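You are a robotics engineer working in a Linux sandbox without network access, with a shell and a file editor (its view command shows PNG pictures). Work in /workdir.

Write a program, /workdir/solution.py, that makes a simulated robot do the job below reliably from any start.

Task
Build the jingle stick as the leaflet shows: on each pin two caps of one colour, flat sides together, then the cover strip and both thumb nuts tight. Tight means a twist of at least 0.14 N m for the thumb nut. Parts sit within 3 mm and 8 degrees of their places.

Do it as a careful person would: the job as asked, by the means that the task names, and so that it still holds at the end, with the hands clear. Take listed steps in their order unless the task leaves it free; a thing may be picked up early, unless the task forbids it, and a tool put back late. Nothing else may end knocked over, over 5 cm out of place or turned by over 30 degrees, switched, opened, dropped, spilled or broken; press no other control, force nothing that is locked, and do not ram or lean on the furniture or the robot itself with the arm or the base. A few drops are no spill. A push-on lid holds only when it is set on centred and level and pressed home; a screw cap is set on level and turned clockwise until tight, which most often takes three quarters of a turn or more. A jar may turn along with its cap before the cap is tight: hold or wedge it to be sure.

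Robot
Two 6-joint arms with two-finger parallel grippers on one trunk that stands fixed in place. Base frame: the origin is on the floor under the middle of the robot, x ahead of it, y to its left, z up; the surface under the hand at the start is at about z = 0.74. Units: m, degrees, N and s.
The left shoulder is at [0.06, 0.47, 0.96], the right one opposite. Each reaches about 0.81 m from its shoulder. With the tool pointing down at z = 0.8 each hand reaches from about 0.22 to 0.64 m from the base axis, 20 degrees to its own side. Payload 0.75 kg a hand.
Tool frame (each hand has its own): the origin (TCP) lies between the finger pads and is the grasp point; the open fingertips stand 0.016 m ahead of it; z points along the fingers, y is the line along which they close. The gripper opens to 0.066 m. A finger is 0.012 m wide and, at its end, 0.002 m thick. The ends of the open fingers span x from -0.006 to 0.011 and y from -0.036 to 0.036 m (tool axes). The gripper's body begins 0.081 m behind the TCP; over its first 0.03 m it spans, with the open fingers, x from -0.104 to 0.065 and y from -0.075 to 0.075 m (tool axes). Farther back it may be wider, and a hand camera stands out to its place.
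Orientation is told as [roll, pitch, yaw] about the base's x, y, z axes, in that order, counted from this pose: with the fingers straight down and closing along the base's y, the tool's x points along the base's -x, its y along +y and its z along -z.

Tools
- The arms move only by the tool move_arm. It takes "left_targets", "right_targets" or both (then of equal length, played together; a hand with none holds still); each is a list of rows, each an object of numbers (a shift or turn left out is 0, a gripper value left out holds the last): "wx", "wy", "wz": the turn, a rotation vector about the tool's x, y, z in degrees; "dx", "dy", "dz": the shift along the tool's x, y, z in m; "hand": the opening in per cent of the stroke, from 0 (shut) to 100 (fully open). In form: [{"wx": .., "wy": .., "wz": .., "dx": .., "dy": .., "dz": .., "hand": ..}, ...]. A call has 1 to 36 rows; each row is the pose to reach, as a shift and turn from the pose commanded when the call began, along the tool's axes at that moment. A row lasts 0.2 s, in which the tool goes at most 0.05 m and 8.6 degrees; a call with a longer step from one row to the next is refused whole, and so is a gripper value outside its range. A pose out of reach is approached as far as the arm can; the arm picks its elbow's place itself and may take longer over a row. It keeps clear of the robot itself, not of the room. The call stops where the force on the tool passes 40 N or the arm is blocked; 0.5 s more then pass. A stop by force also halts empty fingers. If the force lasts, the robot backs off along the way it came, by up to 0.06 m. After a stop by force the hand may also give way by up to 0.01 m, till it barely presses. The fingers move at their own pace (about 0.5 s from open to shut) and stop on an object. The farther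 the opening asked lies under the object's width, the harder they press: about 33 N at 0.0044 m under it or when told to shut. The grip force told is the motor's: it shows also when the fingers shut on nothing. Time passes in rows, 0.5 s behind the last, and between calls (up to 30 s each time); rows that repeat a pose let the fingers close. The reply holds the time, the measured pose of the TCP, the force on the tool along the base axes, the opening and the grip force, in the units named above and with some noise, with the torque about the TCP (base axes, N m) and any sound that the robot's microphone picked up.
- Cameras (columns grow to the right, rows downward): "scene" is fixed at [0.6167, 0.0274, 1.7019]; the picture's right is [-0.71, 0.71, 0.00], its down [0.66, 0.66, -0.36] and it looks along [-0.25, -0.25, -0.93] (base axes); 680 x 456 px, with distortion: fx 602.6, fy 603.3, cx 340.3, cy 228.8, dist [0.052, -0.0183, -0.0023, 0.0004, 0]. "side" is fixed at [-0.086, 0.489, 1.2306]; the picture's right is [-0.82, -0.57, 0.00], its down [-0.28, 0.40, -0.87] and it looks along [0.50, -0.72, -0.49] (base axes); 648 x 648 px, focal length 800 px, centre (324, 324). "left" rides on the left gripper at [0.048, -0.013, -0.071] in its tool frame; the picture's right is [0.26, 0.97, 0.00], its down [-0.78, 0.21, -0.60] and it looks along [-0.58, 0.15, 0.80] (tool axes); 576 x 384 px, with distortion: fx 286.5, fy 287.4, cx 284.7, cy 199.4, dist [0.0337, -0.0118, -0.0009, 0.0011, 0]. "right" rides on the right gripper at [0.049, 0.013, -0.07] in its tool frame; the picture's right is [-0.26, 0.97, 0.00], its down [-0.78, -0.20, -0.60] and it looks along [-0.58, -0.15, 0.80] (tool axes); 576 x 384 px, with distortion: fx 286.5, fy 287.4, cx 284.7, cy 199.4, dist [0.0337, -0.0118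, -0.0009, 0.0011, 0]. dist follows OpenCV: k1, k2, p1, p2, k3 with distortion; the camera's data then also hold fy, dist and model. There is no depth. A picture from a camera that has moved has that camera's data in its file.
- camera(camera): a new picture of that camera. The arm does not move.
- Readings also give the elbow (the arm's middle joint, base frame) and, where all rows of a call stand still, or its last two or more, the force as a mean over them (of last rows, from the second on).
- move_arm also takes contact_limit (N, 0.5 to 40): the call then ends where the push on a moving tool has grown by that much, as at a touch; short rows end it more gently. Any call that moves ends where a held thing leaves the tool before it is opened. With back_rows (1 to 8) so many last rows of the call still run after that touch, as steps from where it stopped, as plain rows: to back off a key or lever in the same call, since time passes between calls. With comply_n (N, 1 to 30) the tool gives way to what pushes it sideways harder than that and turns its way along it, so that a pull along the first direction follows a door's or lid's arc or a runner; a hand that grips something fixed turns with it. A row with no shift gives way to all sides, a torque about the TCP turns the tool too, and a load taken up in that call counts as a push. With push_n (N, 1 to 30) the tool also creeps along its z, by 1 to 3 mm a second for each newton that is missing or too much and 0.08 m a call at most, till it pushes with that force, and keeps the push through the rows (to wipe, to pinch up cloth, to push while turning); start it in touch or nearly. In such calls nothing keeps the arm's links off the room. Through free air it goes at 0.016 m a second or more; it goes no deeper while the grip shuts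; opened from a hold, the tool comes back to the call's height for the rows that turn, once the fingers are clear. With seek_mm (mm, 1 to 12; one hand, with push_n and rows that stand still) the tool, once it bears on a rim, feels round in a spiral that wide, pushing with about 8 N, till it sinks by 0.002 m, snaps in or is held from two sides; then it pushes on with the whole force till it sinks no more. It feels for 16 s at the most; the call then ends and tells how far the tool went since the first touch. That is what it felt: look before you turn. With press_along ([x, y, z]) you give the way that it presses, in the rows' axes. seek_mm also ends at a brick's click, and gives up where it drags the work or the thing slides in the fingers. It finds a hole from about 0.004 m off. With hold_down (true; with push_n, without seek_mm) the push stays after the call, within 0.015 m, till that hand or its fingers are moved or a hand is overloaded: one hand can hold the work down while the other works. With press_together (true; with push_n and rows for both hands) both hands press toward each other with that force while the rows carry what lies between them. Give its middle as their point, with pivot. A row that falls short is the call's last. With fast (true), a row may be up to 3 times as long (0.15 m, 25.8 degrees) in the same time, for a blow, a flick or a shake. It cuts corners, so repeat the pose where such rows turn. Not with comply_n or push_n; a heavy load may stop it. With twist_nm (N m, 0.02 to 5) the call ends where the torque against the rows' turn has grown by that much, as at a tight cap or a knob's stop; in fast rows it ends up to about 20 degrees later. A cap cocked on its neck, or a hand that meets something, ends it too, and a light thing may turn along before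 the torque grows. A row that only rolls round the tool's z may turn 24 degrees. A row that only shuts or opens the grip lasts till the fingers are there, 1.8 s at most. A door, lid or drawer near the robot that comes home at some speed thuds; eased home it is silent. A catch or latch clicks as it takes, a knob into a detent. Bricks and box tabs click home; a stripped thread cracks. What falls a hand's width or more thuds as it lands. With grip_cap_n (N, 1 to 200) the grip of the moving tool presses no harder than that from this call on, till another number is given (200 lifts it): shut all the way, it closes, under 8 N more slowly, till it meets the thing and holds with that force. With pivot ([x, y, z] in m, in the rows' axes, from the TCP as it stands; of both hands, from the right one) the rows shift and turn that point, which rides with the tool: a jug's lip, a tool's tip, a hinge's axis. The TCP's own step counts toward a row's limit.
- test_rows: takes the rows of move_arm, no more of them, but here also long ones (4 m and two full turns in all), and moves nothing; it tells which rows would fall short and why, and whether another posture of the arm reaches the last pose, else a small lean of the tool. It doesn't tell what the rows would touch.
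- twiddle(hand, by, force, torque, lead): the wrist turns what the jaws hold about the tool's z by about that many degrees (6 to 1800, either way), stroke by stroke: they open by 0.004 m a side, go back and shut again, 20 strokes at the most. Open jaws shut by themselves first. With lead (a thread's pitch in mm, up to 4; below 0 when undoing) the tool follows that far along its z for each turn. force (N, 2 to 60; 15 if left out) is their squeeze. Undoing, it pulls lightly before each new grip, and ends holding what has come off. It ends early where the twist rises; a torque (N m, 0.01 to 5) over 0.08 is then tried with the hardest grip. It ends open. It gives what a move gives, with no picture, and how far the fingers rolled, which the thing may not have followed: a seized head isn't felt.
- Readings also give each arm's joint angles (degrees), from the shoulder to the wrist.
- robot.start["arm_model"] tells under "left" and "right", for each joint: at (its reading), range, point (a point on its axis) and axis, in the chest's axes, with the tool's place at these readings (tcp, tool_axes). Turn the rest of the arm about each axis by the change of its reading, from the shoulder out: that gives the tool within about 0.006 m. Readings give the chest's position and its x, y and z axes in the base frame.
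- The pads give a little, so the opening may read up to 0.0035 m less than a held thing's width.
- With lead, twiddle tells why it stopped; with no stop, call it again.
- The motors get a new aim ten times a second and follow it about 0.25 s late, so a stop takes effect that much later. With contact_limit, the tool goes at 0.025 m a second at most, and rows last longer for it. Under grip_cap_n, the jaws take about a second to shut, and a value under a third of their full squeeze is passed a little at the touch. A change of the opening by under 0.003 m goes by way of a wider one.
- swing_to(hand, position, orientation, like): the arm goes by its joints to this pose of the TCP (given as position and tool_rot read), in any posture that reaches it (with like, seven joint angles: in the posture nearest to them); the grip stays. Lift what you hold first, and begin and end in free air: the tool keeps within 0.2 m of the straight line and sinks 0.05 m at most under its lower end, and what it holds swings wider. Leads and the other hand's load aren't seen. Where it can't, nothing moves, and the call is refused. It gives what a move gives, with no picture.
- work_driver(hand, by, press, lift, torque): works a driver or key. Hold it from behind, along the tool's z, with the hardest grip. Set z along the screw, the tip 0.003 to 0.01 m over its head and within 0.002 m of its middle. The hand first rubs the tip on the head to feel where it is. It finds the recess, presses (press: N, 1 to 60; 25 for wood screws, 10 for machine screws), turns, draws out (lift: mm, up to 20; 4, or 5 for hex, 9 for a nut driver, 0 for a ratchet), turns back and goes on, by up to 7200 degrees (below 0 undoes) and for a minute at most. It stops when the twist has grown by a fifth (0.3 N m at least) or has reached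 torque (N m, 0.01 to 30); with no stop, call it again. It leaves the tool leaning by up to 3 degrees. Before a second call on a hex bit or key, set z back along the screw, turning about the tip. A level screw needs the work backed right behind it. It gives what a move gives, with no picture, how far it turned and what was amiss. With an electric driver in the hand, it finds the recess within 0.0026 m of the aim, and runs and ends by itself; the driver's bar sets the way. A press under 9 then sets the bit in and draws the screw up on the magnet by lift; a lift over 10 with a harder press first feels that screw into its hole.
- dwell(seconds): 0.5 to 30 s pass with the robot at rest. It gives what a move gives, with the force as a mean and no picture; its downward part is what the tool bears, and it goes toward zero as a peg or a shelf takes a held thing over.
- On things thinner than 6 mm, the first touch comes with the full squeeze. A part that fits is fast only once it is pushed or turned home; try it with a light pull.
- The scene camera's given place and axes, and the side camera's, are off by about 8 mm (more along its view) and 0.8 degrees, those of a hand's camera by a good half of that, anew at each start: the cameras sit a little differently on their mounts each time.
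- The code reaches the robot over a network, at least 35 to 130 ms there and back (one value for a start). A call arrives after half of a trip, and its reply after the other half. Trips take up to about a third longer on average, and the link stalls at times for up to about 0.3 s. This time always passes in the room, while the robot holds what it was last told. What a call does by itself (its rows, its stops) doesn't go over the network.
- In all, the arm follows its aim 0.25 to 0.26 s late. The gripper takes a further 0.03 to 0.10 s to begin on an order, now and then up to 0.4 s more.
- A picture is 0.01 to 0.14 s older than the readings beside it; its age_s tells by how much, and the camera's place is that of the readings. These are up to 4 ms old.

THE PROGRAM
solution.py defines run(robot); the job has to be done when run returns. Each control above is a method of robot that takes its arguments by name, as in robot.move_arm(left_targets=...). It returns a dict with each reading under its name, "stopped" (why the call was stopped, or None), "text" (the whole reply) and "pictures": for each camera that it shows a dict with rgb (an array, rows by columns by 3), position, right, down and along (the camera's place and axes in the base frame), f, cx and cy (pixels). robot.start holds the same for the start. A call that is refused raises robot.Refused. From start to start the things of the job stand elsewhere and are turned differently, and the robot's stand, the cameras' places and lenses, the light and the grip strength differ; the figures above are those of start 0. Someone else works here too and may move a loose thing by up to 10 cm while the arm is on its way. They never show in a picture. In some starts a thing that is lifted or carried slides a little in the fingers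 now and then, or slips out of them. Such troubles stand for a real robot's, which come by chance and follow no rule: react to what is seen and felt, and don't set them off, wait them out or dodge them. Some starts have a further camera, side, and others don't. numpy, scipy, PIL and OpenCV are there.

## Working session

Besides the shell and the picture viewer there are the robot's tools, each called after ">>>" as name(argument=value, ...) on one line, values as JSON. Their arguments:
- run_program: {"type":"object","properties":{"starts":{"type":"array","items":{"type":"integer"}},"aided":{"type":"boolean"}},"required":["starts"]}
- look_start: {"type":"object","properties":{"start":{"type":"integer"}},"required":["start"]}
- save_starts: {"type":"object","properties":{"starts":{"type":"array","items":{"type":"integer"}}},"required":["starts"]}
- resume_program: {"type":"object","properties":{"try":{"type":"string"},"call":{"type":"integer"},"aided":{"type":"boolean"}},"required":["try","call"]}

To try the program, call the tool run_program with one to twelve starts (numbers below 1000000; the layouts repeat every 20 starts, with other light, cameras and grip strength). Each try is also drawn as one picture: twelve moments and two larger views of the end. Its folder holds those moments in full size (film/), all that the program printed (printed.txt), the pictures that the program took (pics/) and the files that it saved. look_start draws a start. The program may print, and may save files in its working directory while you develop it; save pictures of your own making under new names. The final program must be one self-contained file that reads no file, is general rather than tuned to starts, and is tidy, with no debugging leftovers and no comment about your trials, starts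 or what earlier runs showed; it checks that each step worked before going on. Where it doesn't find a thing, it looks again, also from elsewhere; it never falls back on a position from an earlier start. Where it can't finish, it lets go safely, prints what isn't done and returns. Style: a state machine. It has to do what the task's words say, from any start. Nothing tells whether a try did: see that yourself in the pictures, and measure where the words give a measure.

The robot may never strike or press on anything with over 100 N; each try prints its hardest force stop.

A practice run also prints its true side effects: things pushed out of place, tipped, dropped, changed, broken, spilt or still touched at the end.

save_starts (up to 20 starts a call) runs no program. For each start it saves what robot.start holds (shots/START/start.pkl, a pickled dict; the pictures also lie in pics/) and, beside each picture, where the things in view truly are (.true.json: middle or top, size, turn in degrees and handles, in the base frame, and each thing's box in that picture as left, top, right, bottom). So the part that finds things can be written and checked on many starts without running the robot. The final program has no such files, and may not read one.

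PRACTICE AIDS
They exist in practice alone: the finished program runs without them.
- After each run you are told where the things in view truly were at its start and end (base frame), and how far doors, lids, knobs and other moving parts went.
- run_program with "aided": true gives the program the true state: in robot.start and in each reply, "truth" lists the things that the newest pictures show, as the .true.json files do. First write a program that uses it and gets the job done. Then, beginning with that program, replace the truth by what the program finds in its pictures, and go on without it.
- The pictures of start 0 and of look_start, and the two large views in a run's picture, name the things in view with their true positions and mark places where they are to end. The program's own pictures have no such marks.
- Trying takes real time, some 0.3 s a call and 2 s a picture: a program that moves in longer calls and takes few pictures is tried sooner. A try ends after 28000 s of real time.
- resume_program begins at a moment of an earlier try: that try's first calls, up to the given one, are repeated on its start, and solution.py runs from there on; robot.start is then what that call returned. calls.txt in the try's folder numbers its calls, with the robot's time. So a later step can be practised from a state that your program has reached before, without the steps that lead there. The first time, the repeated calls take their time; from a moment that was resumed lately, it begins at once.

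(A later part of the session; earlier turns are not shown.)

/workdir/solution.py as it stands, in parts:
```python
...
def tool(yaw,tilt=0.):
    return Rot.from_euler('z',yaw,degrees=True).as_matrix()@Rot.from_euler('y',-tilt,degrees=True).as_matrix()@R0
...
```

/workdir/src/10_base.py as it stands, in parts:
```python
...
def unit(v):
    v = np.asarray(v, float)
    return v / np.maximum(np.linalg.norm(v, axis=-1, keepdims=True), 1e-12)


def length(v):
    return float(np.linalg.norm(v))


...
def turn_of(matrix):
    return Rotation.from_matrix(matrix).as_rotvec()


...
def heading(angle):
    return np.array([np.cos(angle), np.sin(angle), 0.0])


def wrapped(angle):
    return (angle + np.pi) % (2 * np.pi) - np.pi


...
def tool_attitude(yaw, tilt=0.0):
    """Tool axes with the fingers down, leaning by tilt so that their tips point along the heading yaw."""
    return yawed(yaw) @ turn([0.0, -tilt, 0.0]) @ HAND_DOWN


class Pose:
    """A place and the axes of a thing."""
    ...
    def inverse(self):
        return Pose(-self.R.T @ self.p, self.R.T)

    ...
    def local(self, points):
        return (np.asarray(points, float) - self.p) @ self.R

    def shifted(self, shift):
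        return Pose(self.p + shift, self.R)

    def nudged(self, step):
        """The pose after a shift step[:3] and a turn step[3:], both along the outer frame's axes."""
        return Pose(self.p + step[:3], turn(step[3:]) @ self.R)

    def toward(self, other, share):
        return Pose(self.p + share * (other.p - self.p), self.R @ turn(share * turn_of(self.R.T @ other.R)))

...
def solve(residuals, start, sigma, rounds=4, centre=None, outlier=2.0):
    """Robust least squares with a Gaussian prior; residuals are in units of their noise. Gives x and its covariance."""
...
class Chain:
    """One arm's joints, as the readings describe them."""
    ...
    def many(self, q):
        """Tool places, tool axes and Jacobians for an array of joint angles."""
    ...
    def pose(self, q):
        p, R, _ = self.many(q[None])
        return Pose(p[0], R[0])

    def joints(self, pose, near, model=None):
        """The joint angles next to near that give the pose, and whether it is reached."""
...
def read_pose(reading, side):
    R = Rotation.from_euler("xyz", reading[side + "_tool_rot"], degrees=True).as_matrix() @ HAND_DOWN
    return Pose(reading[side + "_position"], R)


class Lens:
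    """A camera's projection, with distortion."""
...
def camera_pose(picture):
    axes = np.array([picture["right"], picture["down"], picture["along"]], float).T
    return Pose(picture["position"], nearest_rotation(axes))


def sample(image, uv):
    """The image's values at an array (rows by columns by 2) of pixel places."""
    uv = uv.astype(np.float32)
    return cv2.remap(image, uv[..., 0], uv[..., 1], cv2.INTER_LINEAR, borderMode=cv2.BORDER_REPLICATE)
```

```bash
cd /workdir; df -h . | tail -1
cat > src/20_view.py <<'EOF'
# ----------------------------------------------------------------------------------------------------------------------
# The things of the job (sizes in m; heights of parts from their own underside)
# ----------------------------------------------------------------------------------------------------------------------

TABLE_Z = 0.74
MAT_Z = TABLE_Z + 0.009
BOARD_HALF = np.array([0.36, 0.15])
PEDESTAL = 0.008

COLOURS = ("blue", "yellow", "green", "red")
PIN_X = dict(zip(COLOURS, (-0.06, -0.02, 0.02, 0.06)))
STUD_X = (-0.108, 0.108)
PADDLE_TOP, POST_TOP, PIN_TOP, STUD_TOP = 0.013, 0.030, 0.038, 0.045
HEAD_HALF, HANDLE_END = np.array([0.126, 0.021]), 0.240
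DOT_RADIUS = 0.0075

CAP_HEIGHT, CAP_RIM, CAP_FLAT, CAP_HOLE = 0.006, 0.016, 0.013, 0.003
STRIP_HALF, STRIP_HEIGHT = np.array([0.124, 0.011]), 0.0065
NUT_RADIUS, NUT_HEIGHT, NUT_HOLE = 0.010, 0.0095, 0.003

TIP_Z = 0.016
STROKE = 0.066


# ----------------------------------------------------------------------------------------------------------------------
# Pictures
# ----------------------------------------------------------------------------------------------------------------------

def ramp(value, low, high):
    return np.clip((value - low) / (high - low), 0, 1)


# How much a pixel looks like a material, from its log colour ratios u (red to green) and v (blue to green) beside the mat's.
MATERIALS = {
    "red": lambda u, v: ramp(u + 1.2 * np.minimum(v, 0), 0.15, 0.5),
    "green": lambda u, v: ramp(-u, 0.05, 0.35) * ramp(-v + 0.1 * u, 0.0, 0.12),
    "blue": lambda u, v: ramp(v, 0.08, 0.3) * ramp(-u, -0.1, 0.05),
    "yellow": lambda u, v: ramp(-v - 1.1 * u, 0.1, 0.45) * ramp(u, -0.1, 0.0),
    "brass": lambda u, v: ramp(-v - 1.1 * u, 0.08, 0.3) * ramp(u, -0.1, 0.0),
    "wood": lambda u, v: ramp(u - v, 0.2, 0.42) * ramp(-v - 1.1 * u, 0.3, 0.15) * ramp(u + v, 0.45, 0.3),
    "mat": lambda u, v: ramp(np.hypot(u, v), 0.11, 0.05),
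}


def mat_colour(rgb):
    """The colour cast of the grey mat: the commonest near-neutral colour of middling brightness."""
    logs = np.log(cv2.GaussianBlur(rgb.astype(np.float32), (0, 0), 2.0)[::3, ::3].reshape(-1, 3) + 8)
    u, v, level = logs[:, 0] - logs[:, 1], logs[:, 2] - logs[:, 1], logs.mean(1)
    neutral = (np.abs(u + 0.04) < 0.2) & (np.abs(v + 0.06) < 0.25) & (level > np.log(60))
    if neutral.sum() < 50:
        return np.ones(3)
    counts, us, vs = np.histogram2d(u[neutral], v[neutral], 50, [[-0.3, 0.2], [-0.35, 0.25]])
    counts = ndimage.gaussian_filter(counts, 1.2)
    peaks = (counts == ndimage.maximum_filter(counts, 7)) & (counts > 0.12 * counts.max())
    i, j = np.argwhere(peaks)[0]
    near = neutral & (np.abs(u - us[i]) < 0.035) & (np.abs(v - vs[j]) < 0.045)
    return np.exp([np.median(u[near]), 0.0, np.median(v[near])])


def finger_edges(width):
    """Points on the straight edges of both fingers, the edges' directions and a point inside each, in tool axes."""
    points, along, inside = [], [], []
    for s in (1, -1):
        y = width / 2 / MM
        for d in np.linspace(3, 26, 8):
            points.append([8.07 + 0.21 * d, s * (y + 2.27 + 0.42 * d), 16 - d])
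            along.append([0.21, s * 0.42, -1])
            inside.append([4 + 0.21 * d, s * y, 16 - d])
        for x in np.linspace(0.5, 5.5, 5):
            points.append([x, s * y, 16])
            along.append([1, 0, 0])
            inside.append([x, s * (y + 3), 12])
        for d in np.linspace(3, 55, 10):
            points.append([-1.71 - 0.36 * d, s * (y + 0.1 * d), 16 - d])
            along.append([-0.36, s * 0.1, -1])
            inside.append([0.3 - 0.36 * d, s * (y + 4 + 0.1 * d), 16 - d])
    return np.array(points) * MM, unit(along), np.array(inside) * MM


def finger_outlines(width):
    """For each finger, a polygon in tool axes that covers it as its own hand's camera sees it."""
    shape = np.array([[-30, 8, -62], [-16, 4, -24], [-1.7, 0, 16], [8.1, 0, 16], [8.1, 2.3, 16], [17.5, 21, -29],
                      [22, 33, -34], [22, 60, -36], [-10, 60, -62]]) * MM
    return [(shape + [0, width / 2, 0]) * [1, s, 1] for s in (1, -1)]


class View:
    """A picture with its colours beside the mat's, and the place it was taken from."""

    def __init__(self, picture, cast, arm=None):
        self.lens = Lens(picture)
        self.pose = camera_pose(picture)
        self.rgb = (cv2.GaussianBlur(picture["rgb"].astype(np.float32), (0, 0), 0.7) + 8) / cast.astype(np.float32)
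        logs = np.log(self.rgb)
        self.u, self.v = logs[..., 0] - logs[..., 1], logs[..., 2] - logs[..., 1]
        self.bright = self.rgb.mean(-1)
        self.scores = {}
        self.free = np.ones(self.u.shape, np.float32)
        self.arm = arm
        if arm:
            self.q = arm.chain.joints(self.pose @ arm.nominal_mount.inverse(), arm.q)[0]
            self.width = arm.width
            self.refresh()

    def refresh(self):
        """Takes over the arm's newest calibration."""
        self.tool = self.arm.true_pose(self.q)
        self.pose = self.tool @ self.arm.mount
        self.free[:] = 1
        for outline in finger_outlines(self.width):
            dense = np.concatenate([np.linspace(a, b, 6) for a, b in zip(outline, np.roll(outline, -1, 0))])
            polygon = np.round(self.pixels(self.tool.at(dense))).astype(np.int32)
            cv2.fillPoly(self.free, [polygon], 0)
        self.free[[0, 1, -2, -1]] = 0
        self.free[:, [0, 1, -2, -1]] = 0

    def score(self, material):
        if material not in self.scores:
            lit = ramp(self.bright, 16, 26)
            self.scores[material] = (MATERIALS[material](self.u, self.v) * lit).astype(np.float32)
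        return self.scores[material]

    def pixels(self, points):
        return self.lens.pixels(self.pose.local(points))

    def on_level(self, uv, z):
        rays = self.lens.rays(uv) @ self.pose.R.T
        return self.pose.p + rays * ((z - self.pose.p[2]) / np.minimum(rays[..., 2:], -1e-3))

    def scale(self, point):
        """Pixels per metre at a point."""
        return self.lens.f[0] / max(self.pose.local(point)[2], 0.01)

    def sees(self, points):
        points = np.atleast_2d(points)
        return (sample(self.free, self.pixels(points)[None])[0] > 0.99) & (self.pose.local(points)[:, 2] > 0.03)

    def normals(self, points, along, inside):
        """Where outline points fall in the picture, and the outline's outward direction there."""
        uv = self.pixels(points)
        tangent = unit(self.pixels(points + 1e-4 * along) - uv)
        normal = tangent[:, ::-1] * [1, -1]
        return uv, normal * np.where(((uv - self.pixels(inside)) * normal).sum(1) < 0, -1, 1)[:, None]

    def edges(self, uv, normal, score, reach, masked=True, least=0.35):
        """How far along each normal the score falls off, and whether it clearly does so."""
        t = np.arange(-np.ceil(reach) - 4, np.ceil(reach) + 4.1, 0.5)
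        places = uv[:, None] + normal[:, None] * t[:, None]
        profile, colours = sample(score, places), sample(self.rgb, places)
        rows = np.arange(len(uv))[:, None]
        fall = profile[:, 4:-12] - profile[:, 12:-4]
        k = (fall * (1 - 0.4 * (t[8:-8] / (reach + 0.5)) ** 2)).argmax(1)[:, None] + 8
        found = fall[rows, k - 8][:, 0] > least
        window = colours[rows, k + np.arange(-6, 7)]
        change, beyond = window[:, :3].mean(1) - window[:, -3:].mean(1), unit(window[:, -3:].mean(1))
        change -= 0.7 * (change * beyond).sum(1, keepdims=True) * beyond
        slope = np.maximum(((window[:, :-2] - window[:, 2:]) * change[:, None]).sum(2), 0)
        weight = np.maximum(slope - 0.5 * slope.max(1, keepdims=True), 0) + 1e-9
        offset = t[k[:, 0]] + weight @ np.arange(-2.5, 2.6, 0.5) / weight.sum(1)
        if masked:
            found &= sample(self.free, places)[rows, k + np.array([-4, 0, 6])].min(1) > 0.99
        return offset, found

    def blobs(self, material, level=0.5):
        """Patches of a material: outline, outlines of their holes."""
        mask = (self.score(material) > level).astype(np.uint8)
        mask = cv2.morphologyEx(mask, cv2.MORPH_OPEN, np.ones((2, 2), np.uint8), anchor=(0, 0))
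        mask = np.roll(mask, (1, 1), (0, 1))
        outlines, tree = cv2.findContours(mask, cv2.RETR_CCOMP, cv2.CHAIN_APPROX_NONE)
        for i, outline in enumerate(outlines):
            if tree[0, i, 3] < 0 and len(outline) >= 12:
                yield outline, [hole for j, hole in enumerate(outlines) if tree[0, j, 3] == i]

    def around(self, outline, image, gap=4.0):
        """The image's values on a ring just outside an outline."""
        points = outline[:, 0].astype(float)
        return sample(image, (points + gap * unit(points - points.mean(0)))[None])[0]


EOF
cat > dev/t1.py <<'EOF'
import sys,pickle,glob; sys.path.insert(0,'dev')
for f in sorted(glob.glob('src/[12]*.py')): exec(open(f).read())
np.set_printoptions(precision=2,suppress=True,linewidth=200)
ims=[]
for s in range(20):
    st=pickle.load(open(f'shots/{s}/start.pkl','rb'))
    print(s,[np.log(mat_colour(st['pictures'][c]['rgb']))[[0,2]] for c in ('left','right','scene')])
    if s in (1,3,9,10,15,16):
      for c in ('right','scene'):
        p=st['pictures'][c]; v=View(p,mat_colour(p['rgb'])); o=np.zeros(v.rgb.shape)
        for m,col in dict(mat=(90,90,90),wood=(60,100,140),red=(0,0,255),green=(0,255,0),blue=(255,0,0),brass=(255,0,255),yellow=(0,255,255)).items():
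            a=v.score(m)[...,None]; o=o*(1-a)+a*col
        ims.append(cv2.resize(o.astype(np.uint8),(576,384)))
cv2.imwrite('v/a.png',np.vstack([np.hstack(ims[i:i+3]) for i in range(0,12,3)]))
EOF
python3 dev/t1.py
```

```text
/dev/vda        252G  1.7G   80G   3% /
0 [array([-0.03, -0.03]), array([-0.06, -0.02]), array([-0.02, -0.03])]
1 [array([-0.01, -0.09]), array([-0.02, -0.06]), array([-0.01, -0.08])]
2 [array([-0.07, -0.02]), array([-0.05, -0.05]), array([-0.03, -0.06])]
3 [array([-0.04, -0.06]), array([-0.04, -0.05]), array([ 0.06, -0.11])]
4 [array([ 0.01, -0.05]), array([-0.06, -0.04]), array([-0.08,  0.02])]
5 [array([-0.02, -0.08]), array([-0.09, -0.05]), array([-0.05, -0.06])]
6 [array([-0.02, -0.1 ]), array([ 0. , -0.1]), array([ 0.04, -0.14])]
7 [array([-0.03, -0.05]), array([-0.06, -0.05]), array([-0.03, -0.04])]
8 [array([-0.02, -0.08]), array([-0.11, -0.01]), array([-0.07, -0.05])]
9 [array([-0.1 ,  0.01]), array([-0.04,  0.01]), array([-0.08,  0.02])]
10 [array([-0.01, -0.09]), array([-0.03, -0.08]), array([-0.04, -0.07])]
11 [array([-0.07, -0.01]), array([-0.04, -0.03]), array([-0.02, -0.05])]
12 [array([-0.13,  0.01]), array([-0.04, -0.02]), array([-0.08, -0.01])]
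13 [array([-0.05, -0.04]), array([-0.03, -0.04]), array([-0.03, -0.03])]
14 [array([-0.08, -0.  ]), array([-0.02, -0.05]), array([-0.05, -0.  ])]
15 [array([-0.06, -0.06]), array([-0.06, -0.04]), array([-0.12, -0.03])]
16 [array([-0.05, -0.09]), array([-0.05, -0.08]), array([-0.05, -0.1 ])]
17 [array([-0.02, -0.06]), array([-0.01, -0.04]), array([-0.03, -0.03])]
18 [array([-0.03, -0.11]), array([-0.04, -0.1 ]), array([-0.14, -0.02])]
19 [array([-0.01, -0.08]), array([-0.04, -0.08]), array([-0.05, -0.06])]
```

View /workdir/v/a.png

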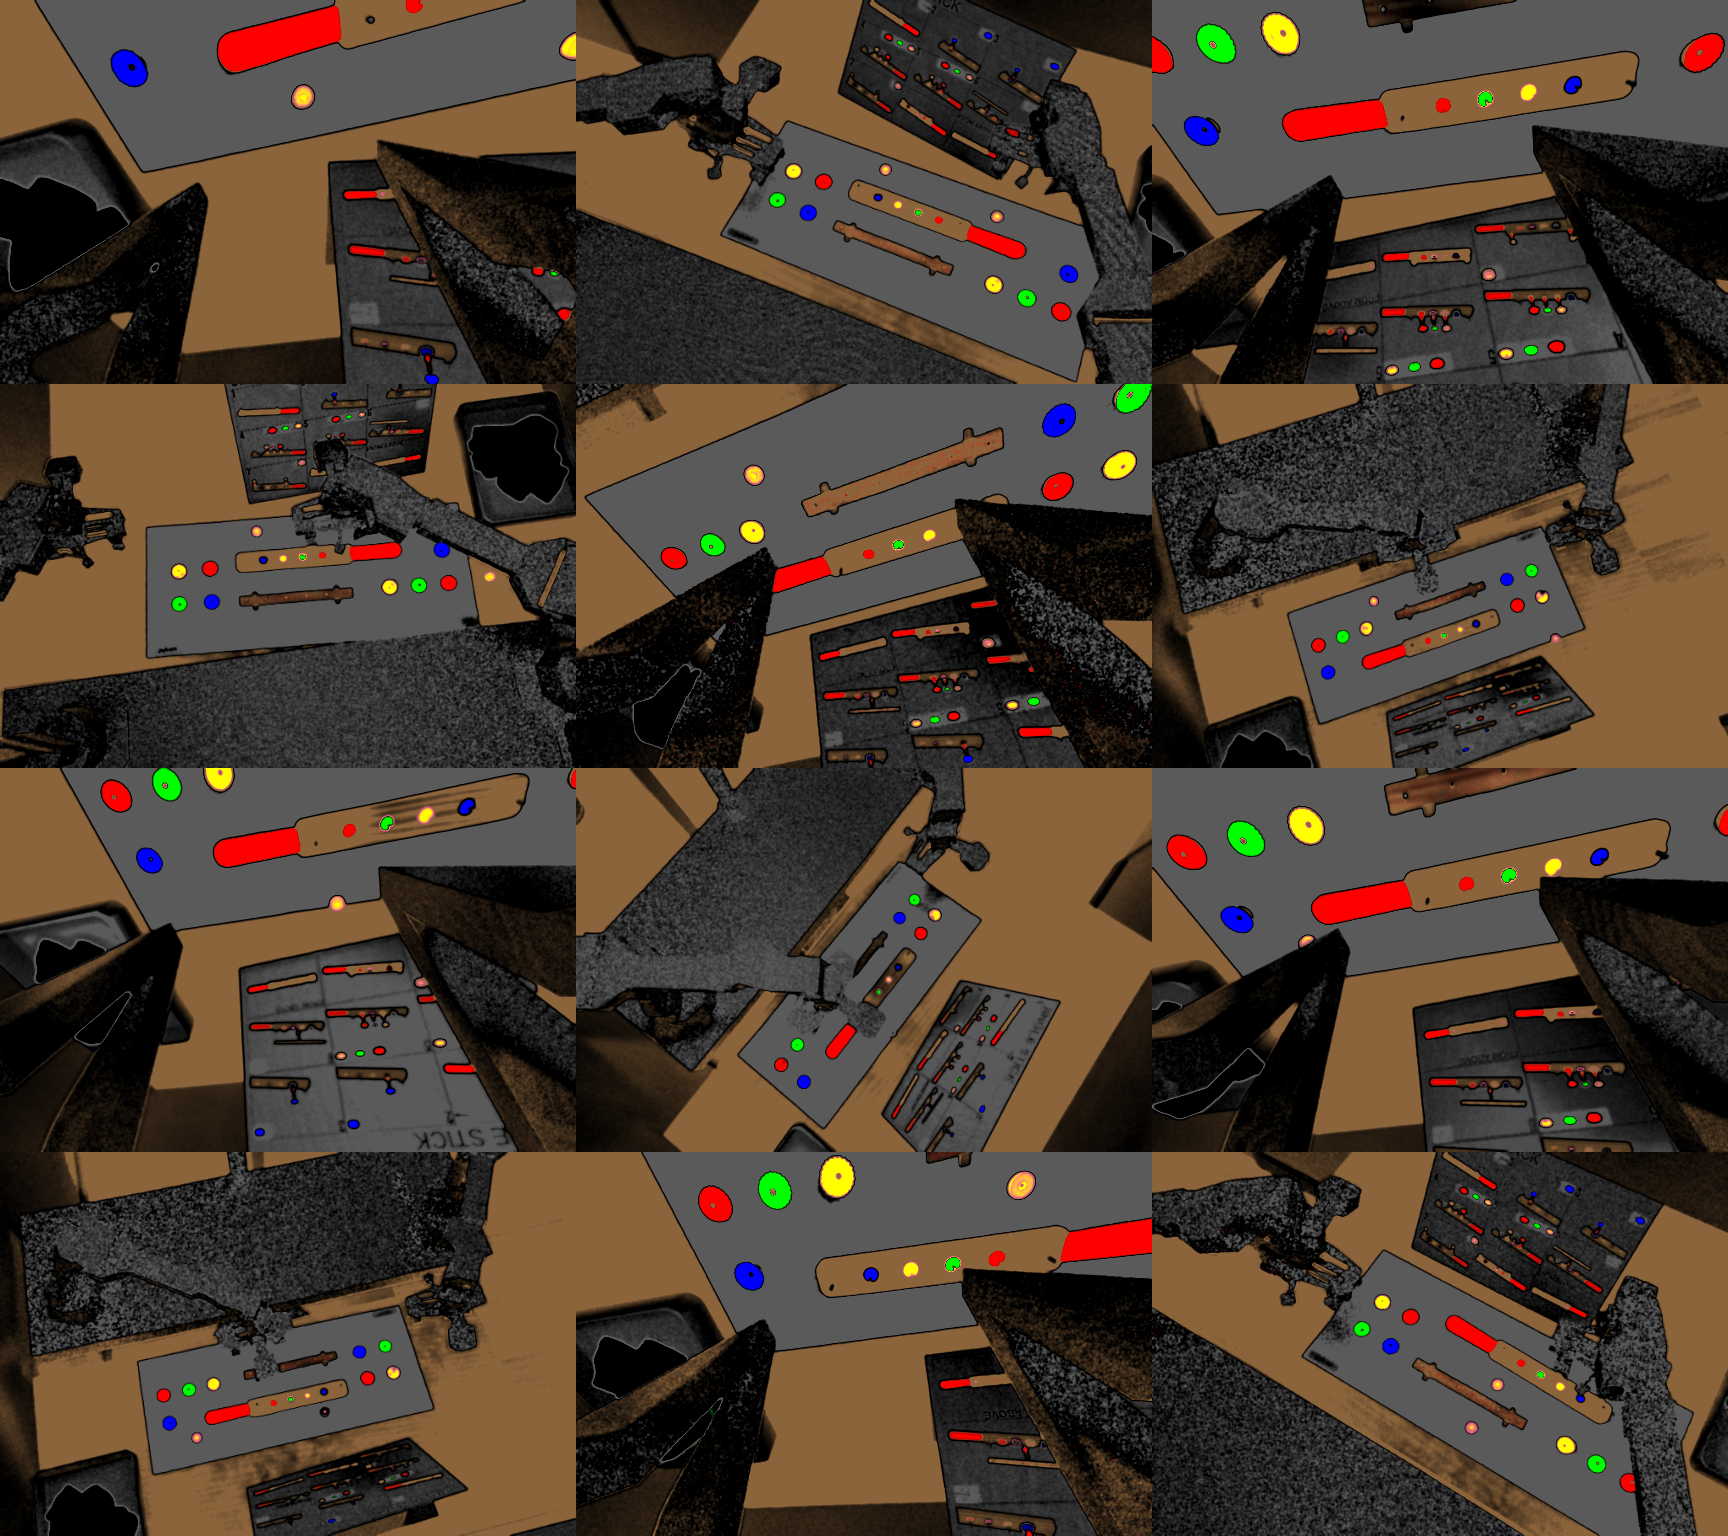

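```bash
cd /workdir; cat > src/30_arm.py <<'EOF'
# ----------------------------------------------------------------------------------------------------------------------
# The arms
# ----------------------------------------------------------------------------------------------------------------------

class Setback(Exception):
    """A step did not work; the state machine looks again and decides how to go on."""


class Arm:
    """One arm: where it truly is, and moves that allow for the friction of its joints."""

    # Spread of the calibration: joint offsets, sag under the arm's weight, shift of the base, camera mount.
    SPREAD = np.r_[0.02, 0.015, 0.015, 0.05, 0.05, 0.05, 0, 0.02, 0.02, 0.02, 0.03, 0, [0.006] * 3,
                   [0.005] * 3, [0.005] * 3]
    BAND = np.radians([0.27, 0.8, 0.5, 0.1, 0.15, 0.15])
    LEAST_ELBOW = np.radians(36)

    def __init__(self, robot, side):
        self.robot, self.side = robot, side
        self.sign = 1 if side == "left" else -1
        self.chain = Chain(robot.start, side)
        picture = robot.start["pictures"][side]
        self.nominal_mount = read_pose(robot.start, side).inverse() @ camera_pose(picture)
        self.cast = mat_colour(picture["rgb"])
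        self.calibration = np.zeros(len(self.SPREAD))
        self.q = self.chain.zero.copy()
        self.take(robot.start)
        self.aim = self.q.copy()
        self.bias = np.zeros(6)
        self.band = self.BAND.copy()
        self.way = np.zeros(6)

    def take(self, reply):
        near = np.radians(reply[self.side + "_joint angles"])[self.chain.used]
        self.q = self.chain.joints(read_pose(reply, self.side), near)[0]
        self.width = reply[self.side + "_grip_width"]
        self.force = np.array(reply[self.side + "_contact_force"], float)
        self.torque = np.array(reply[self.side + "_ft_torque"], float)

    # Where the hand truly is

    def true_many(self, q, calibration=None):
        c = self.calibration if calibration is None else calibration
        lever = self.chain.many(q)[2][:, 2]
        p, R, jacobian = self.chain.many(q + c[:6] + c[6:12] * lever)
        return p + c[12:15], R, jacobian

    def true_pose(self, q):
        p, R, _ = self.true_many(q[None])
        return Pose(p[0], R[0])

    @property
    def tool(self):
        return self.true_pose(self.q)

    @property
    def mount(self):
        return self.nominal_mount.nudged(self.calibration[15:])

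    def bearing(self, point):
        """The heading from the shoulder to a point."""
        return float(np.arctan2(*(point - self.chain.shoulder)[1::-1]))

    def posture(self, pose):
        """Joint angles, elbow up, that truly give the pose with room to spare; None if there are none."""
        wrist = pose.at([0, 0, -0.2]) - self.chain.shoulder
        if not 0.2 < length(wrist) < 0.602:
            return None
        bearing = self.bearing(pose.at([0, 0, -0.2]))
        guess = np.radians([0.0, 25.0, 75.0, 0.0, 80.0, 0.0])
        guess[0] = bearing * np.sign(self.chain.axes[0, 2])
        spin = wrapped(np.arctan2(-pose.R[0, 1], pose.R[1, 1]) - bearing)
        guess[5] = spin * np.sign(self.chain.axes[5, 2])
        q, reached = self.chain.joints(pose, guess, self.true_many)
        low, high = self.chain.limits.T + np.radians([[4], [-4]])
        fits = (q > low).all() and (q < high).all() and q[2] > self.LEAST_ELBOW and q[4] > np.radians(15)
        return q if reached and fits else None

    # Moving

    def aim_for(self, q, goal, aim):
        """The command that takes joints resting at q to goal: beyond the goal by the friction's dead band."""
        moving = np.abs(goal - q) > np.radians([0.02, 0.02, 0.03, 0.06, 0.05, 0.08])
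        way = np.where(moving, np.sign(goal - q), 0)
        return np.where(moving, goal + self.bias + way * self.band, aim), way

    def follow(self, path, grip=None, learn=True, **options):
        """Takes the joints through a list of angles, one row each."""
        reply = None
        for first in range(0, len(path), 34):
            start = self.chain.pose(self.aim)
            q, aim, way, rows, last = self.q, self.aim, np.zeros(6), [], start
            for goal in path[first:first + 34]:
                aim, step = self.aim_for(q, goal, aim)
                q, way = np.where(step != 0, goal, q), np.where(step != 0, step, way)
                pose = self.chain.pose(aim)
                parts = int(max(length(pose.p - last.p) / 0.048, length(turn_of(last.R.T @ pose.R)) / 0.147)) + 1
                rows += [self.row(start, last.toward(pose, (k + 1) / parts), grip) for k in range(parts)]
                last = pose
            if len(rows) > 36:
                half = first + 17
                self.follow(path[first:half], grip, learn, **options)
                return self.follow(path[half:], grip, learn, **options)
            reply = self.send(rows, **options)
            if reply["stopped"]:
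                self.reset_aim()
                break
            self.aim = aim
            if learn:
                self.learn(way)
        return reply

    def learn(self, way):
        """Corrects the friction model by where the joints that were driven came to rest."""
        miss = np.clip(self.aim - self.q - self.bias - way * self.band, -0.02, 0.02) * np.abs(way)
        reversed_ = way * self.way < 0
        self.band = np.clip(self.band + 0.12 * reversed_ * way * miss, 0.4 * self.BAND, 1.8 * self.BAND)
        self.bias += 0.8 * miss
        self.way = np.where(way != 0, way, self.way)

    def reset_aim(self):
        self.aim = self.q + self.bias
        self.way = np.zeros(6)

    @staticmethod
    def row(start, pose, grip):
        step = start.inverse() @ pose
        row = dict(zip(("dx", "dy", "dz", "wx", "wy", "wz"), np.r_[step.p, np.degrees(turn_of(step.R))].tolist()))
        if grip is not None:
            row["hand"] = float(np.clip(100 * grip / STROKE, 0, 100))
        return row

    def send(self, rows, **options):
        reply = self.robot.move_arm(**{self.side + "_targets": rows}, **options)
        self.take(reply)
        return reply

    def line_path(self, pose, step):
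        start, q, path = self.tool, self.q, []
        rows = int(max(length(pose.p - start.p) / step, length(turn_of(start.R.T @ pose.R)) / min(12 * step, 0.11))) + 1
        for k in range(rows):
            q, reached = self.chain.joints(start.toward(pose, (k + 1) / rows), q, self.true_many)
            if not reached:
                raise Setback("a move is out of reach")
            path.append(q)
        return path

    def line(self, pose, step=0.01, **options):
        """Goes straight to a true pose, by step metres a row."""
        return self.follow(self.line_path(pose, step), **options)

    def settle(self, pose, within=0.5 * MM, height=1.0 * MM, angle=0.012, tries=6):
        """Creeps up on a true pose until it is met, and tells whether it is."""
        for attempt in range(tries + 1):
            now = self.tool
            miss = pose.p - now.p
            if length(miss[:2]) < within and abs(miss[2]) < height and length(turn_of(pose.R @ now.R.T)) < angle:
                return True
            if attempt < tries:
                self.line(pose, 0.004)
        return False

    def swing_path(self, start, goal):
        """A path by the joints, in steps that a row can take."""
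        p, R, _ = self.chain.many(np.linspace(start, goal, 13))
        shift = np.linalg.norm(np.diff(p, axis=0), axis=1).max() * 12
        spin = max(length(turn_of(a.T @ b)) for a, b in zip(R, R[1:])) * 12
        return list(np.linspace(start, goal, int(max(shift / 0.036, spin / 0.12)) + 2)[1:])

    def travel(self, pose, floor, grip=None):
        """Goes to a true pose by way of the free air above the height floor."""
        goal = self.posture(pose)
        if goal is None:
            raise Setback("a place is out of reach")
        here = self.tool
        near = length((pose.p - here.p)[:2]) < 0.015 and length(turn_of(here.R.T @ pose.R)) < 0.15
        if near:
            return self.line(pose, 0.015, grip=grip)
        up, down = self.riser(here, self.q, floor), self.riser(pose, goal, floor)
        path = up[1:] + self.swing_path(up[-1], down[-1]) + down[-2::-1]
        reply = self.follow(path, grip=grip)
        if reply["stopped"]:
            raise Setback("the arm was stopped on its way: " + str(reply["stopped"]))
        return reply

    def riser(self, pose, q, floor):
        """The joint angles on the way straight up from a pose to the height floor."""
        path = [q]
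        rows = int(np.ceil(max(floor - pose.p[2], 0) / 0.02))
        for k in range(rows):
            q, reached = self.chain.joints(pose.shifted(UP * (floor - pose.p[2]) * (k + 1) / rows), q, self.true_many)
            if not reached:
                break
            path.append(q)
        return path

    def grip(self, width, **options):
        """Opens or shuts the fingers with the arm at rest."""
        return self.send([self.row(Pose(np.zeros(3)), Pose(np.zeros(3)), width)], **options)

    # Looking

    def look(self):
        return View(self.robot.camera(camera=self.side)["pictures"][self.side], self.cast, self)

    def look_pose(self, target, yaw, tilt, distance):
        """The tool pose from which a point shows in the free part of the picture, ahead of the fingertips."""
        R = tool_attitude(yaw, tilt)
        spot = self.mount.p + distance * unit([-0.3, 0.05 * self.sign, 1.0])
        return Pose(target - R @ spot, R)

    def park(self):
        place = self.chain.shoulder + [0.29, 0.0, 0.0]
        place[1:] = 0.5 * self.sign, TABLE_Z + 0.27
        if length(self.tool.p - place) > 0.03:
            self.travel(Pose(place, HAND_DOWN), TABLE_Z + 0.16)


EOF
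cat > src/40_calib.py <<'EOF'
# ----------------------------------------------------------------------------------------------------------------------
# Calibration: the readings are off by degrees, so each arm is measured against marks that its camera sees
# ----------------------------------------------------------------------------------------------------------------------

def strength(view, colour):
    """How strongly coloured the pixels are; it dips where a cap has its hole."""
    return {"red": view.u, "green": -view.u, "blue": view.v - view.u, "yellow": view.u - view.v}[colour]


def footprint(view, outline, z):
    """Middle, length and breadth of an outline laid onto the level z."""
    points = view.on_level(cv2.convexHull(outline)[:, 0], z)
    middle, sides, _ = cv2.minAreaRect((points[:, :2] / MM).astype(np.float32))
    return np.r_[np.array(middle) * MM, z], max(sides) * MM, min(sides) * MM


def on_work_surface(view, outline):
    """Whether a patch lies amid mat or wood, unlike the prints on the leaflet."""
    ground = np.maximum(view.score("mat") * (view.u < 0.045), view.score("wood"))
    return all(view.around(outline, ground, gap).mean() > 0.4 for gap in (4.0, 8.0))


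def hole_in(view, colour, outline, radius):
    """The pixel place of the round pale spot of that radius (pixels) near the middle of a patch, or None."""
    x, y, w, h = cv2.boundingRect(outline)
    patch = strength(view, colour)[y:y + h, x:x + w]
    dip = cv2.GaussianBlur(patch, (0, 0), 1.3 * radius) - cv2.GaussianBlur(patch, (0, 0), 0.55 * radius)
    rows, columns = np.mgrid[:h, :w]
    dip[np.hypot(columns / w - 0.5, rows / h - 0.5) > 0.22] = 0
    row, column = np.unravel_index(dip.argmax(), dip.shape)
    distance = np.hypot(columns - column, rows - row)
    ring = (distance > 1.6 * radius) & (distance < 2.2 * radius)
    if dip.max() < 0.04 or ring.sum() < 8:
        return None
    paleness = np.exp(-patch)
    low, high = np.median(paleness[ring]), paleness[row, column]
    weight = ramp(paleness, low + 0.35 * (high - low), low + 0.65 * (high - low) + 1e-6) * (distance < 2 * radius)
    if weight[ring].mean() > 0.04 or not 0.35 < weight.sum() / (np.pi * radius ** 2) < 1.7:
        return None
    return np.array([x, y]) + np.array([(weight * columns).sum(), (weight * rows).sum()]) / weight.sum()


def dot_centre(outline):
    """The middle of a round dot whose outline the pin may notch, or None."""
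    hull = cv2.convexHull(outline)
    depth = np.array([cv2.pointPolygonTest(hull, (float(x), float(y)), True) for x, y in outline[:, 0]])
    smooth = outline[depth < 0.8]
    if len(smooth) < max(12, 0.45 * len(outline)):
        return None
    centre, axes, _ = cv2.fitEllipse(smooth)
    return np.array(centre) if abs(cv2.contourArea(hull) / (np.pi * axes[0] * axes[1] / 4) - 1) < 0.08 else None


def strip_holes(view):
    """The pixel places of small dark spots in wood."""
    level = np.log(view.bright)
    filled = cv2.morphologyEx(level, cv2.MORPH_CLOSE, cv2.getStructuringElement(cv2.MORPH_ELLIPSE, (23, 23)))
    darkness = (filled - level) * view.free
    labels, _ = ndimage.label(darkness > 0.4)
    for index, box in enumerate(ndimage.find_objects(labels)):
        rows, columns = (slice(max(s.start - 2, 0), s.stop + 2) for s in box)
        part = labels[rows, columns] == index + 1
        if not 6 <= part.sum() <= 450:
            continue
        shade = 1 - np.exp(-darkness[rows, columns]) * 1.0
        weight = ramp(shade, 0.4 * shade[part].max(), 0.65 * shade[part].max()) * ndimage.binary_dilation(part)
        y, x = ndimage.center_of_mass(weight)
        uv = np.array([columns.start + x, rows.start + y])
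        radius = np.sqrt(weight.sum() / np.pi)
        if max(part.shape) - 4 > 3.2 * radius + 1:
            continue
        ring = (uv + (1.4 * radius + 2.5) * np.array([heading(a)[:2] for a in np.arange(0, 6.2, 0.4)]))[None]
        u, v = sample(view.u, ring), sample(view.v, ring)
        if sample(view.free, ring).min() > 0.99 and u.min() > 0.08 and u.max() < 0.6 and (u + v).min() > -0.06:
            yield uv, radius


def find_marks(view):
    """Well defined points in a picture: (kind, pixel place, likely height, its spread)."""
    marks = []
    cap_z, dot_z, strip_z = MAT_Z + PEDESTAL + CAP_HEIGHT / 2, MAT_Z + PADDLE_TOP, MAT_Z + PEDESTAL + STRIP_HEIGHT
    for colour in COLOURS:
        for outline, _ in view.blobs(colour):
            middle, long, broad = footprint(view, outline, cap_z)
            if length(middle - view.pose.p) > 0.5 or view.around(outline, view.free, 2.0).min() < 0.99:
                continue
            if 0.026 < broad and long < 0.046 and on_work_surface(view, outline):
                uv = hole_in(view, colour, outline, CAP_HOLE * view.scale(middle))
                if uv is not None:
                    marks.append((colour + " cap", uv, cap_z, 0.003))
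            elif 0.0115 < broad and long < 0.0195 and view.around(outline, view.score("wood")).mean() > 0.6:
                uv = dot_centre(outline)
                if uv is not None:
                    marks.append((colour + " dot", uv, dot_z, 0.0002))
    for uv, radius in strip_holes(view):
        point = view.on_level(uv, strip_z)
        if length(point - view.pose.p) < 0.4 and 0.0015 < radius / view.scale(point) < 0.0045:
            marks.append(("strip hole", uv, strip_z, 0.0003))
    return marks


def finger_sightings(arm, views):
    """Edge points of the open fingers, which stand still in all of a hand's pictures, and their normals."""
    view = views[-1]
    darkness = -np.mean([v.bright for v in views], axis=0)
    darkness = ramp(darkness, -85, -50) + darkness / 150
    points, along, inside = finger_edges(view.width)
    offset, eye = arm.calibration[15:].copy(), view.pose
    for reach in (30, 20, 10, 5, 3):
        view.pose = arm.nominal_mount.nudged(offset)
        uv, normal = view.normals(points, along, inside)
        t = np.arange(-reach, reach + 0.1, 0.5)
        profile = sample(darkness.astype(np.float32), uv[:, None] + normal[:, None] * t[:, None])
        if reach <= 5:
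            profile = sample(-np.mean([v.bright for v in views], axis=0) / 60, uv[:, None] + normal[:, None] * t[:, None])
        fall = profile[:, :-2] - profile[:, 2:]
        near = np.abs(t[1:-1] - t[1:-1][fall.argmax(1)][:, None]) < 2
        weight = np.maximum(fall - 0.5 * fall.max(1, keepdims=True), 0) * near + 1e-9
        edge = uv + normal * (weight @ t[1:-1] / weight.sum(1))[:, None]
        good = (fall.max(1) > 0.08) & (edge > 3).all(1) & (edge < np.array(darkness.shape[::-1]) - 4).all(1)

        def residuals(x):
            seen = view.lens.pixels(arm.nominal_mount.nudged(x).local(points))
            return ((seen - edge) * normal).sum(1)[good] / max(0.5, reach / 6)

        offset = solve(residuals, offset, arm.SPREAD[15:])[0]
    view.pose = eye
    arm.calibration[15:] = offset
    return points[good], edge[good], normal[good]


def gather_marks(views, tolerance):
    """Groups the sightings of one and the same mark: (place, height, spread, [(view, pixel place)])."""
    groups = []
    for view in views:
        for kind, uv, z, spread in view.marks:
            if kind == "strip hole" and tolerance > 0.015:
                continue
            point = view.on_level(uv, z)
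            same = [g for g in groups if g["kind"] == kind and length(np.median(g["points"], 0) - point) < tolerance]
            if not same:
                same = [dict(kind=kind, z=z, spread=spread, points=[], seen=[])]
                groups += same
            same[0]["points"].append(point)
            same[0]["seen"].append((view, uv))
    return [g for g in groups if len({id(view) for view, _ in g["seen"]}) >= 2]


def calibrate(arms, views):
    """Adjusts the arms' calibrations and the marks' places together. Gives the marks and each arm's misses (pixels)."""
    arms = [arm for arm in arms if any(view.arm is arm for view in views)]
    own = [[view for view in views if view.arm is arm] for arm in arms]
    fingers = [finger_sightings(arm, mine) for arm, mine in zip(arms, own)]
    size, groups, misses = len(Arm.SPREAD), [], {}
    for tolerance, noise in ((0.07, 6.0), (0.03, 1.5), (0.008, 0.5)):
        for view in views:
            view.refresh()
            view.marks = view.marks if tolerance == 0.03 else find_marks(view)
        groups = gather_marks(views, tolerance)
        if not groups:
            break
        places = np.array([np.r_[np.median(g["points"], 0)[:2], g["z"]] for g in groups])
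        seen = [[(mine.index(view), k, *uv) for k, g in enumerate(groups) for view, uv in g["seen"] if view in mine]
                for mine in own]
        seen = [np.array(rows, float).reshape(-1, 4) for rows in seen]
        cameras = {}

        def pixel_misses(x, n):
            arm, c, rows = arms[n], x[n * size:(n + 1) * size], seen[n]
            key = n, c.tobytes()
            if key not in cameras:
                p, R, _ = arm.true_many(np.array([view.q for view in own[n]]), c)
                mount = arm.nominal_mount.nudged(c[15:])
                points, edge, normal = fingers[n]
                beside = ((own[n][0].lens.pixels(mount.local(points)) - edge) * normal).sum(1)
                cameras[key] = p + R @ mount.p, R @ mount.R, beside
            p, R, beside = cameras[key]
            index = rows[:, 0].astype(int)
            points = x[len(arms) * size:].reshape(-1, 3)[rows[:, 1].astype(int)]
            return own[n][0].lens.pixels(np.einsum("nij,ni->nj", R[index], points - p[index])) - rows[:, 2:], beside

        def residuals(x):
            parts = [pixel_misses(x, n) for n in range(len(arms))]
            return np.concatenate([np.r_[marks.ravel() / noise, beside / 0.8] for marks, beside in parts])

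        start = np.concatenate([arm.calibration for arm in arms] + [places.ravel()])
        centre = np.r_[np.zeros(len(arms) * size), places.ravel()]
        sigma = np.concatenate([Arm.SPREAD] * len(arms) + [[0.05, 0.05, g["spread"]] for g in groups])
        x = solve(residuals, start, sigma, 5, centre)[0]
        for n, arm in enumerate(arms):
            arm.calibration = x[n * size:(n + 1) * size].copy()
            misses[arm.side] = np.linalg.norm(pixel_misses(x, n)[0], axis=1)
        for g, place in zip(groups, x[len(arms) * size:].reshape(-1, 3)):
            g["place"] = place
    for view in views:
        view.refresh()
    return groups, misses


EOF
cat > dev/rec.py <<'EOF'


# ---- dev recorder
import pickle as _pickle, time as _time, traceback as _tb
_real_run = run
class _Rec:
    def __init__(s, robot):
        s._r = robot; s.start = robot.start; s.Refused = robot.Refused; s.log = []
    def __getattr__(s, name):
        def call(**k):
            try:
                r = getattr(s._r, name)(**k)
            except s.Refused as e:
                s.log.append((name, k, {'refused': str(e)})); raise
            c = dict(r); c['pictures'] = {n: {a: b for a, b in p.items() if a != 'rgb'} for n, p in r.get('pictures', {}).items()}
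            s.log.append((name, k, c)); return r
        return call
def run(robot):
    rec = _Rec(robot)
    try:
        _real_run(rec)
    finally:
        st = dict(robot.start); st['pictures'] = {n: {a: b for a, b in p.items() if a != 'rgb'} for n, p in st.get('pictures', {}).items()}
        _pickle.dump((st, rec.log), open('log.pkl', 'wb'))
        open('trace.txt', 'w').write('\n'.join(_TRACE))
_TRACE = []
def note(*a):
    _TRACE.append(' '.join(str(np.round(x, 4) if isinstance(x, (np.ndarray, float)) else x) for x in a))
EOF
cat > dev/replay.py <<'EOF'
import pickle,glob,os,sys
import numpy as np, cv2
np.set_printoptions(precision=2,suppress=True,linewidth=200)
class End(BaseException): pass
class Fake:
    class Refused(Exception): pass
    def __init__(s,run):
        s.run=run; s.start,s.log=pickle.load(open(run+'/log.pkl','rb')); s.i=0
        s.files={}
        for f in sorted(glob.glob(run+'/pics/*.png'),key=lambda f:int(os.path.basename(f).split('_')[0])):
            n,c=os.path.basename(f)[:-4].split('_'); s.files.setdefault(c,[]).append(f)
        cnt={c:0 for c in s.files}
        for r in [s.start]+[l[2] for l in s.log]:
            for c,p in r.get('pictures',{}).items():
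                p['file']=s.files[c][cnt[c]] if cnt[c]<len(s.files[c]) else None; cnt[c]+=1
        s.load(s.start)
    def load(s,r):
        r=r if r is s.start else dict(r,pictures={c:dict(p) for c,p in r.get('pictures',{}).items()})
        for c,p in r.get('pictures',{}).items(): p['rgb']=cv2.imread(p['file'])[...,::-1].copy(); s.last_file=p['file']
        return r
    def __getattr__(s,name):
        def call(**k):
            if s.i>=len(s.log): raise End('log ends')
            n,kk,r=s.log[s.i]
            if n!=name or kk.get('camera')!=k.get('camera') or [a for a in kk if 'targets' in a]!=[a for a in k if 'targets' in a]: raise End(f'diverges at {s.i}: logged {n} {list(kk)} now {name} {list(k)}')
            s.i+=1
            if 'refused' in r: raise s.Refused(r['refused'])
            return s.load(r)
        return call
def lib(upto='9'):
    g={'note':lambda *a:None}
    src=''.join(open(f).read() for f in sorted(glob.glob('/workdir/src/*.py')) if os.path.basename(f)[0]<=upto)
    open('/tmp/lib.py','w').write(src); exec(compile(src,'/tmp/lib.py','exec'),g); return g
EOF
cat > dev/job_survey.py <<'EOF'
LOOKS = [(0, -12, 0.32), (55, -12, 0.24), (-60, -10, 0.22), (0, 18, 0.19), (100, 0, 0.19), (-100, 0, 0.19), (20, 0, 0.17), (-25, -20, 0.19)]
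def run(robot):
    arms = [Arm(robot, s) for s in SIDES]
    for a in arms: a.park()
    robot.camera(camera='scene')
    views = []
    for a in arms:
        for target, tilt in (([0.32, 0.3 * a.sign, MAT_Z], -12), ([0.5, 0.3 * a.sign, MAT_Z], 5), ([0.32, 0.02 * a.sign, MAT_Z], -5), ([0.5, 0.0, MAT_Z], 10)):
            a.travel(a.look_pose(np.array(target), 0.0, np.radians(tilt), 0.36), 0.95); views.append(a.look())
        a.park()
    groups, misses = calibrate(arms, views)
    note([(g['kind'], np.round(g['place'], 3)) for g in groups], {k: (len(m), np.median(m)) for k, m in misses.items()})
    for a in arms:
        P = np.array([g['place'] for g in groups]); d = np.linalg.norm(P - a.chain.shoulder, axis=1)
        order = np.argsort(d); targets = [P[order[:4]].mean(0), P[order[4:10]].mean(0)]
        for k, (spin, tilt, dist) in enumerate(LOOKS):
            for t in (targets[k % 2], targets[0]):
                pose = a.look_pose(t, a.bearing(t) + a.sign * np.radians(spin), np.radians(tilt), dist)
                if a.posture(pose) is not None:
                    a.travel(pose, 0.88); views.append(a.look()); break
        groups, misses = calibrate(arms, views)
        note([(g['kind'], np.round(g['place'], 4)) for g in groups], {k: (len(m), np.median(m)) for k, m in misses.items()})
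        rng = np.random.default_rng(0)
        for k in range(4):
            t = targets[0] * [1, 1, 0] + [0, 0, 0.83] + rng.normal(0, 0.02, 3) * [1, 1, 0]
            pose = Pose(t, tool_attitude(a.bearing(t) + rng.normal(0, 0.6)))
            a.travel(pose, 0.87); e = [a.tool.p - pose.p]
            for j in range(4):
                a.line(pose, 0.004); e.append(a.tool.p - pose.p)
            pose = pose.shifted([0, 0, -0.015]); a.line(pose, 0.003); e.append(a.tool.p - pose.p)
            note(a.side, ' | '.join(' '.join('%.1f' % (1000 * x) for x in v) for v in e), np.degrees(a.band), np.degrees(turn_of(a.tool.R @ pose.R.T)))
            a.look()
        a.park()
EOF
cat src/*.py dev/job_survey.py dev/rec.py > solution.py; python3 - <<'EOF'
import sys,pickle; sys.path.insert(0,'dev')
from replay import *
globals().update(lib())
class R: start=pickle.load(open('shots/3/start.pkl','rb'))
for s in SIDES:
    a=Arm(R,s)
    for t,tilt in (([0.32, 0.3 * a.sign, MAT_Z], -12), ([0.5, 0.3 * a.sign, MAT_Z], 5), ([0.32, 0.02 * a.sign, MAT_Z], -5), ([0.5, 0.0, MAT_Z], 10)):
        p=a.look_pose(np.array(t),0,np.radians(tilt),0.36); q=a.posture(p); print(s,p.p,None if q is None else np.degrees(q))
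    print(np.degrees(a.posture(a.tool)),np.degrees(a.q), np.degrees(a.posture(Pose([0.35,0.5*a.sign,1.01],HAND_DOWN))),np.degrees(a.posture(Pose([0.4,0.2*a.sign,.8],tool_attitude(a.sign*1.5)))))
EOF
```

```text
left [0.32 0.3  1.03] [29.9  -1.29 98.58  5.98 93.18 29.64]
left [0.42 0.3  1.02] [26.98  5.39 91.85 -2.29 78.36 27.3 ]
left [0.29 0.02 1.03] [ 61.62  35.23  44.35   4.55 102.79  62.48]
left [ 0.4  -0.    1.01] None
[ 20.72  -2.12 104.95  -0.    78.29  20.57] [ 20.72  -2.12 104.95  -0.    78.29  20.57] [ -5.89 -11.83 112.61  -0.    79.27  -5.94] [ 38.44  30.07  99.23   0.05  50.67 124.31]
right [ 0.32 -0.3   1.03] [29.89 -1.29 98.58  5.98 93.18 29.62]
right [ 0.42 -0.3   1.02] [26.96  5.38 91.85 -2.29 78.36 27.29]
right [ 0.29 -0.02  1.03] [ 61.62  35.22  44.36   4.56 102.78  62.48]
right [0.4  0.   1.01] None
[55.36 32.45 54.42  0.2  94.49 54.82] [55.36 32.45 54.42  0.2  94.49 54.82] [ -5.9  -11.83 112.61   0.    79.27  -5.95] [ 38.46  30.08  99.23   0.05  50.67 124.33]
```

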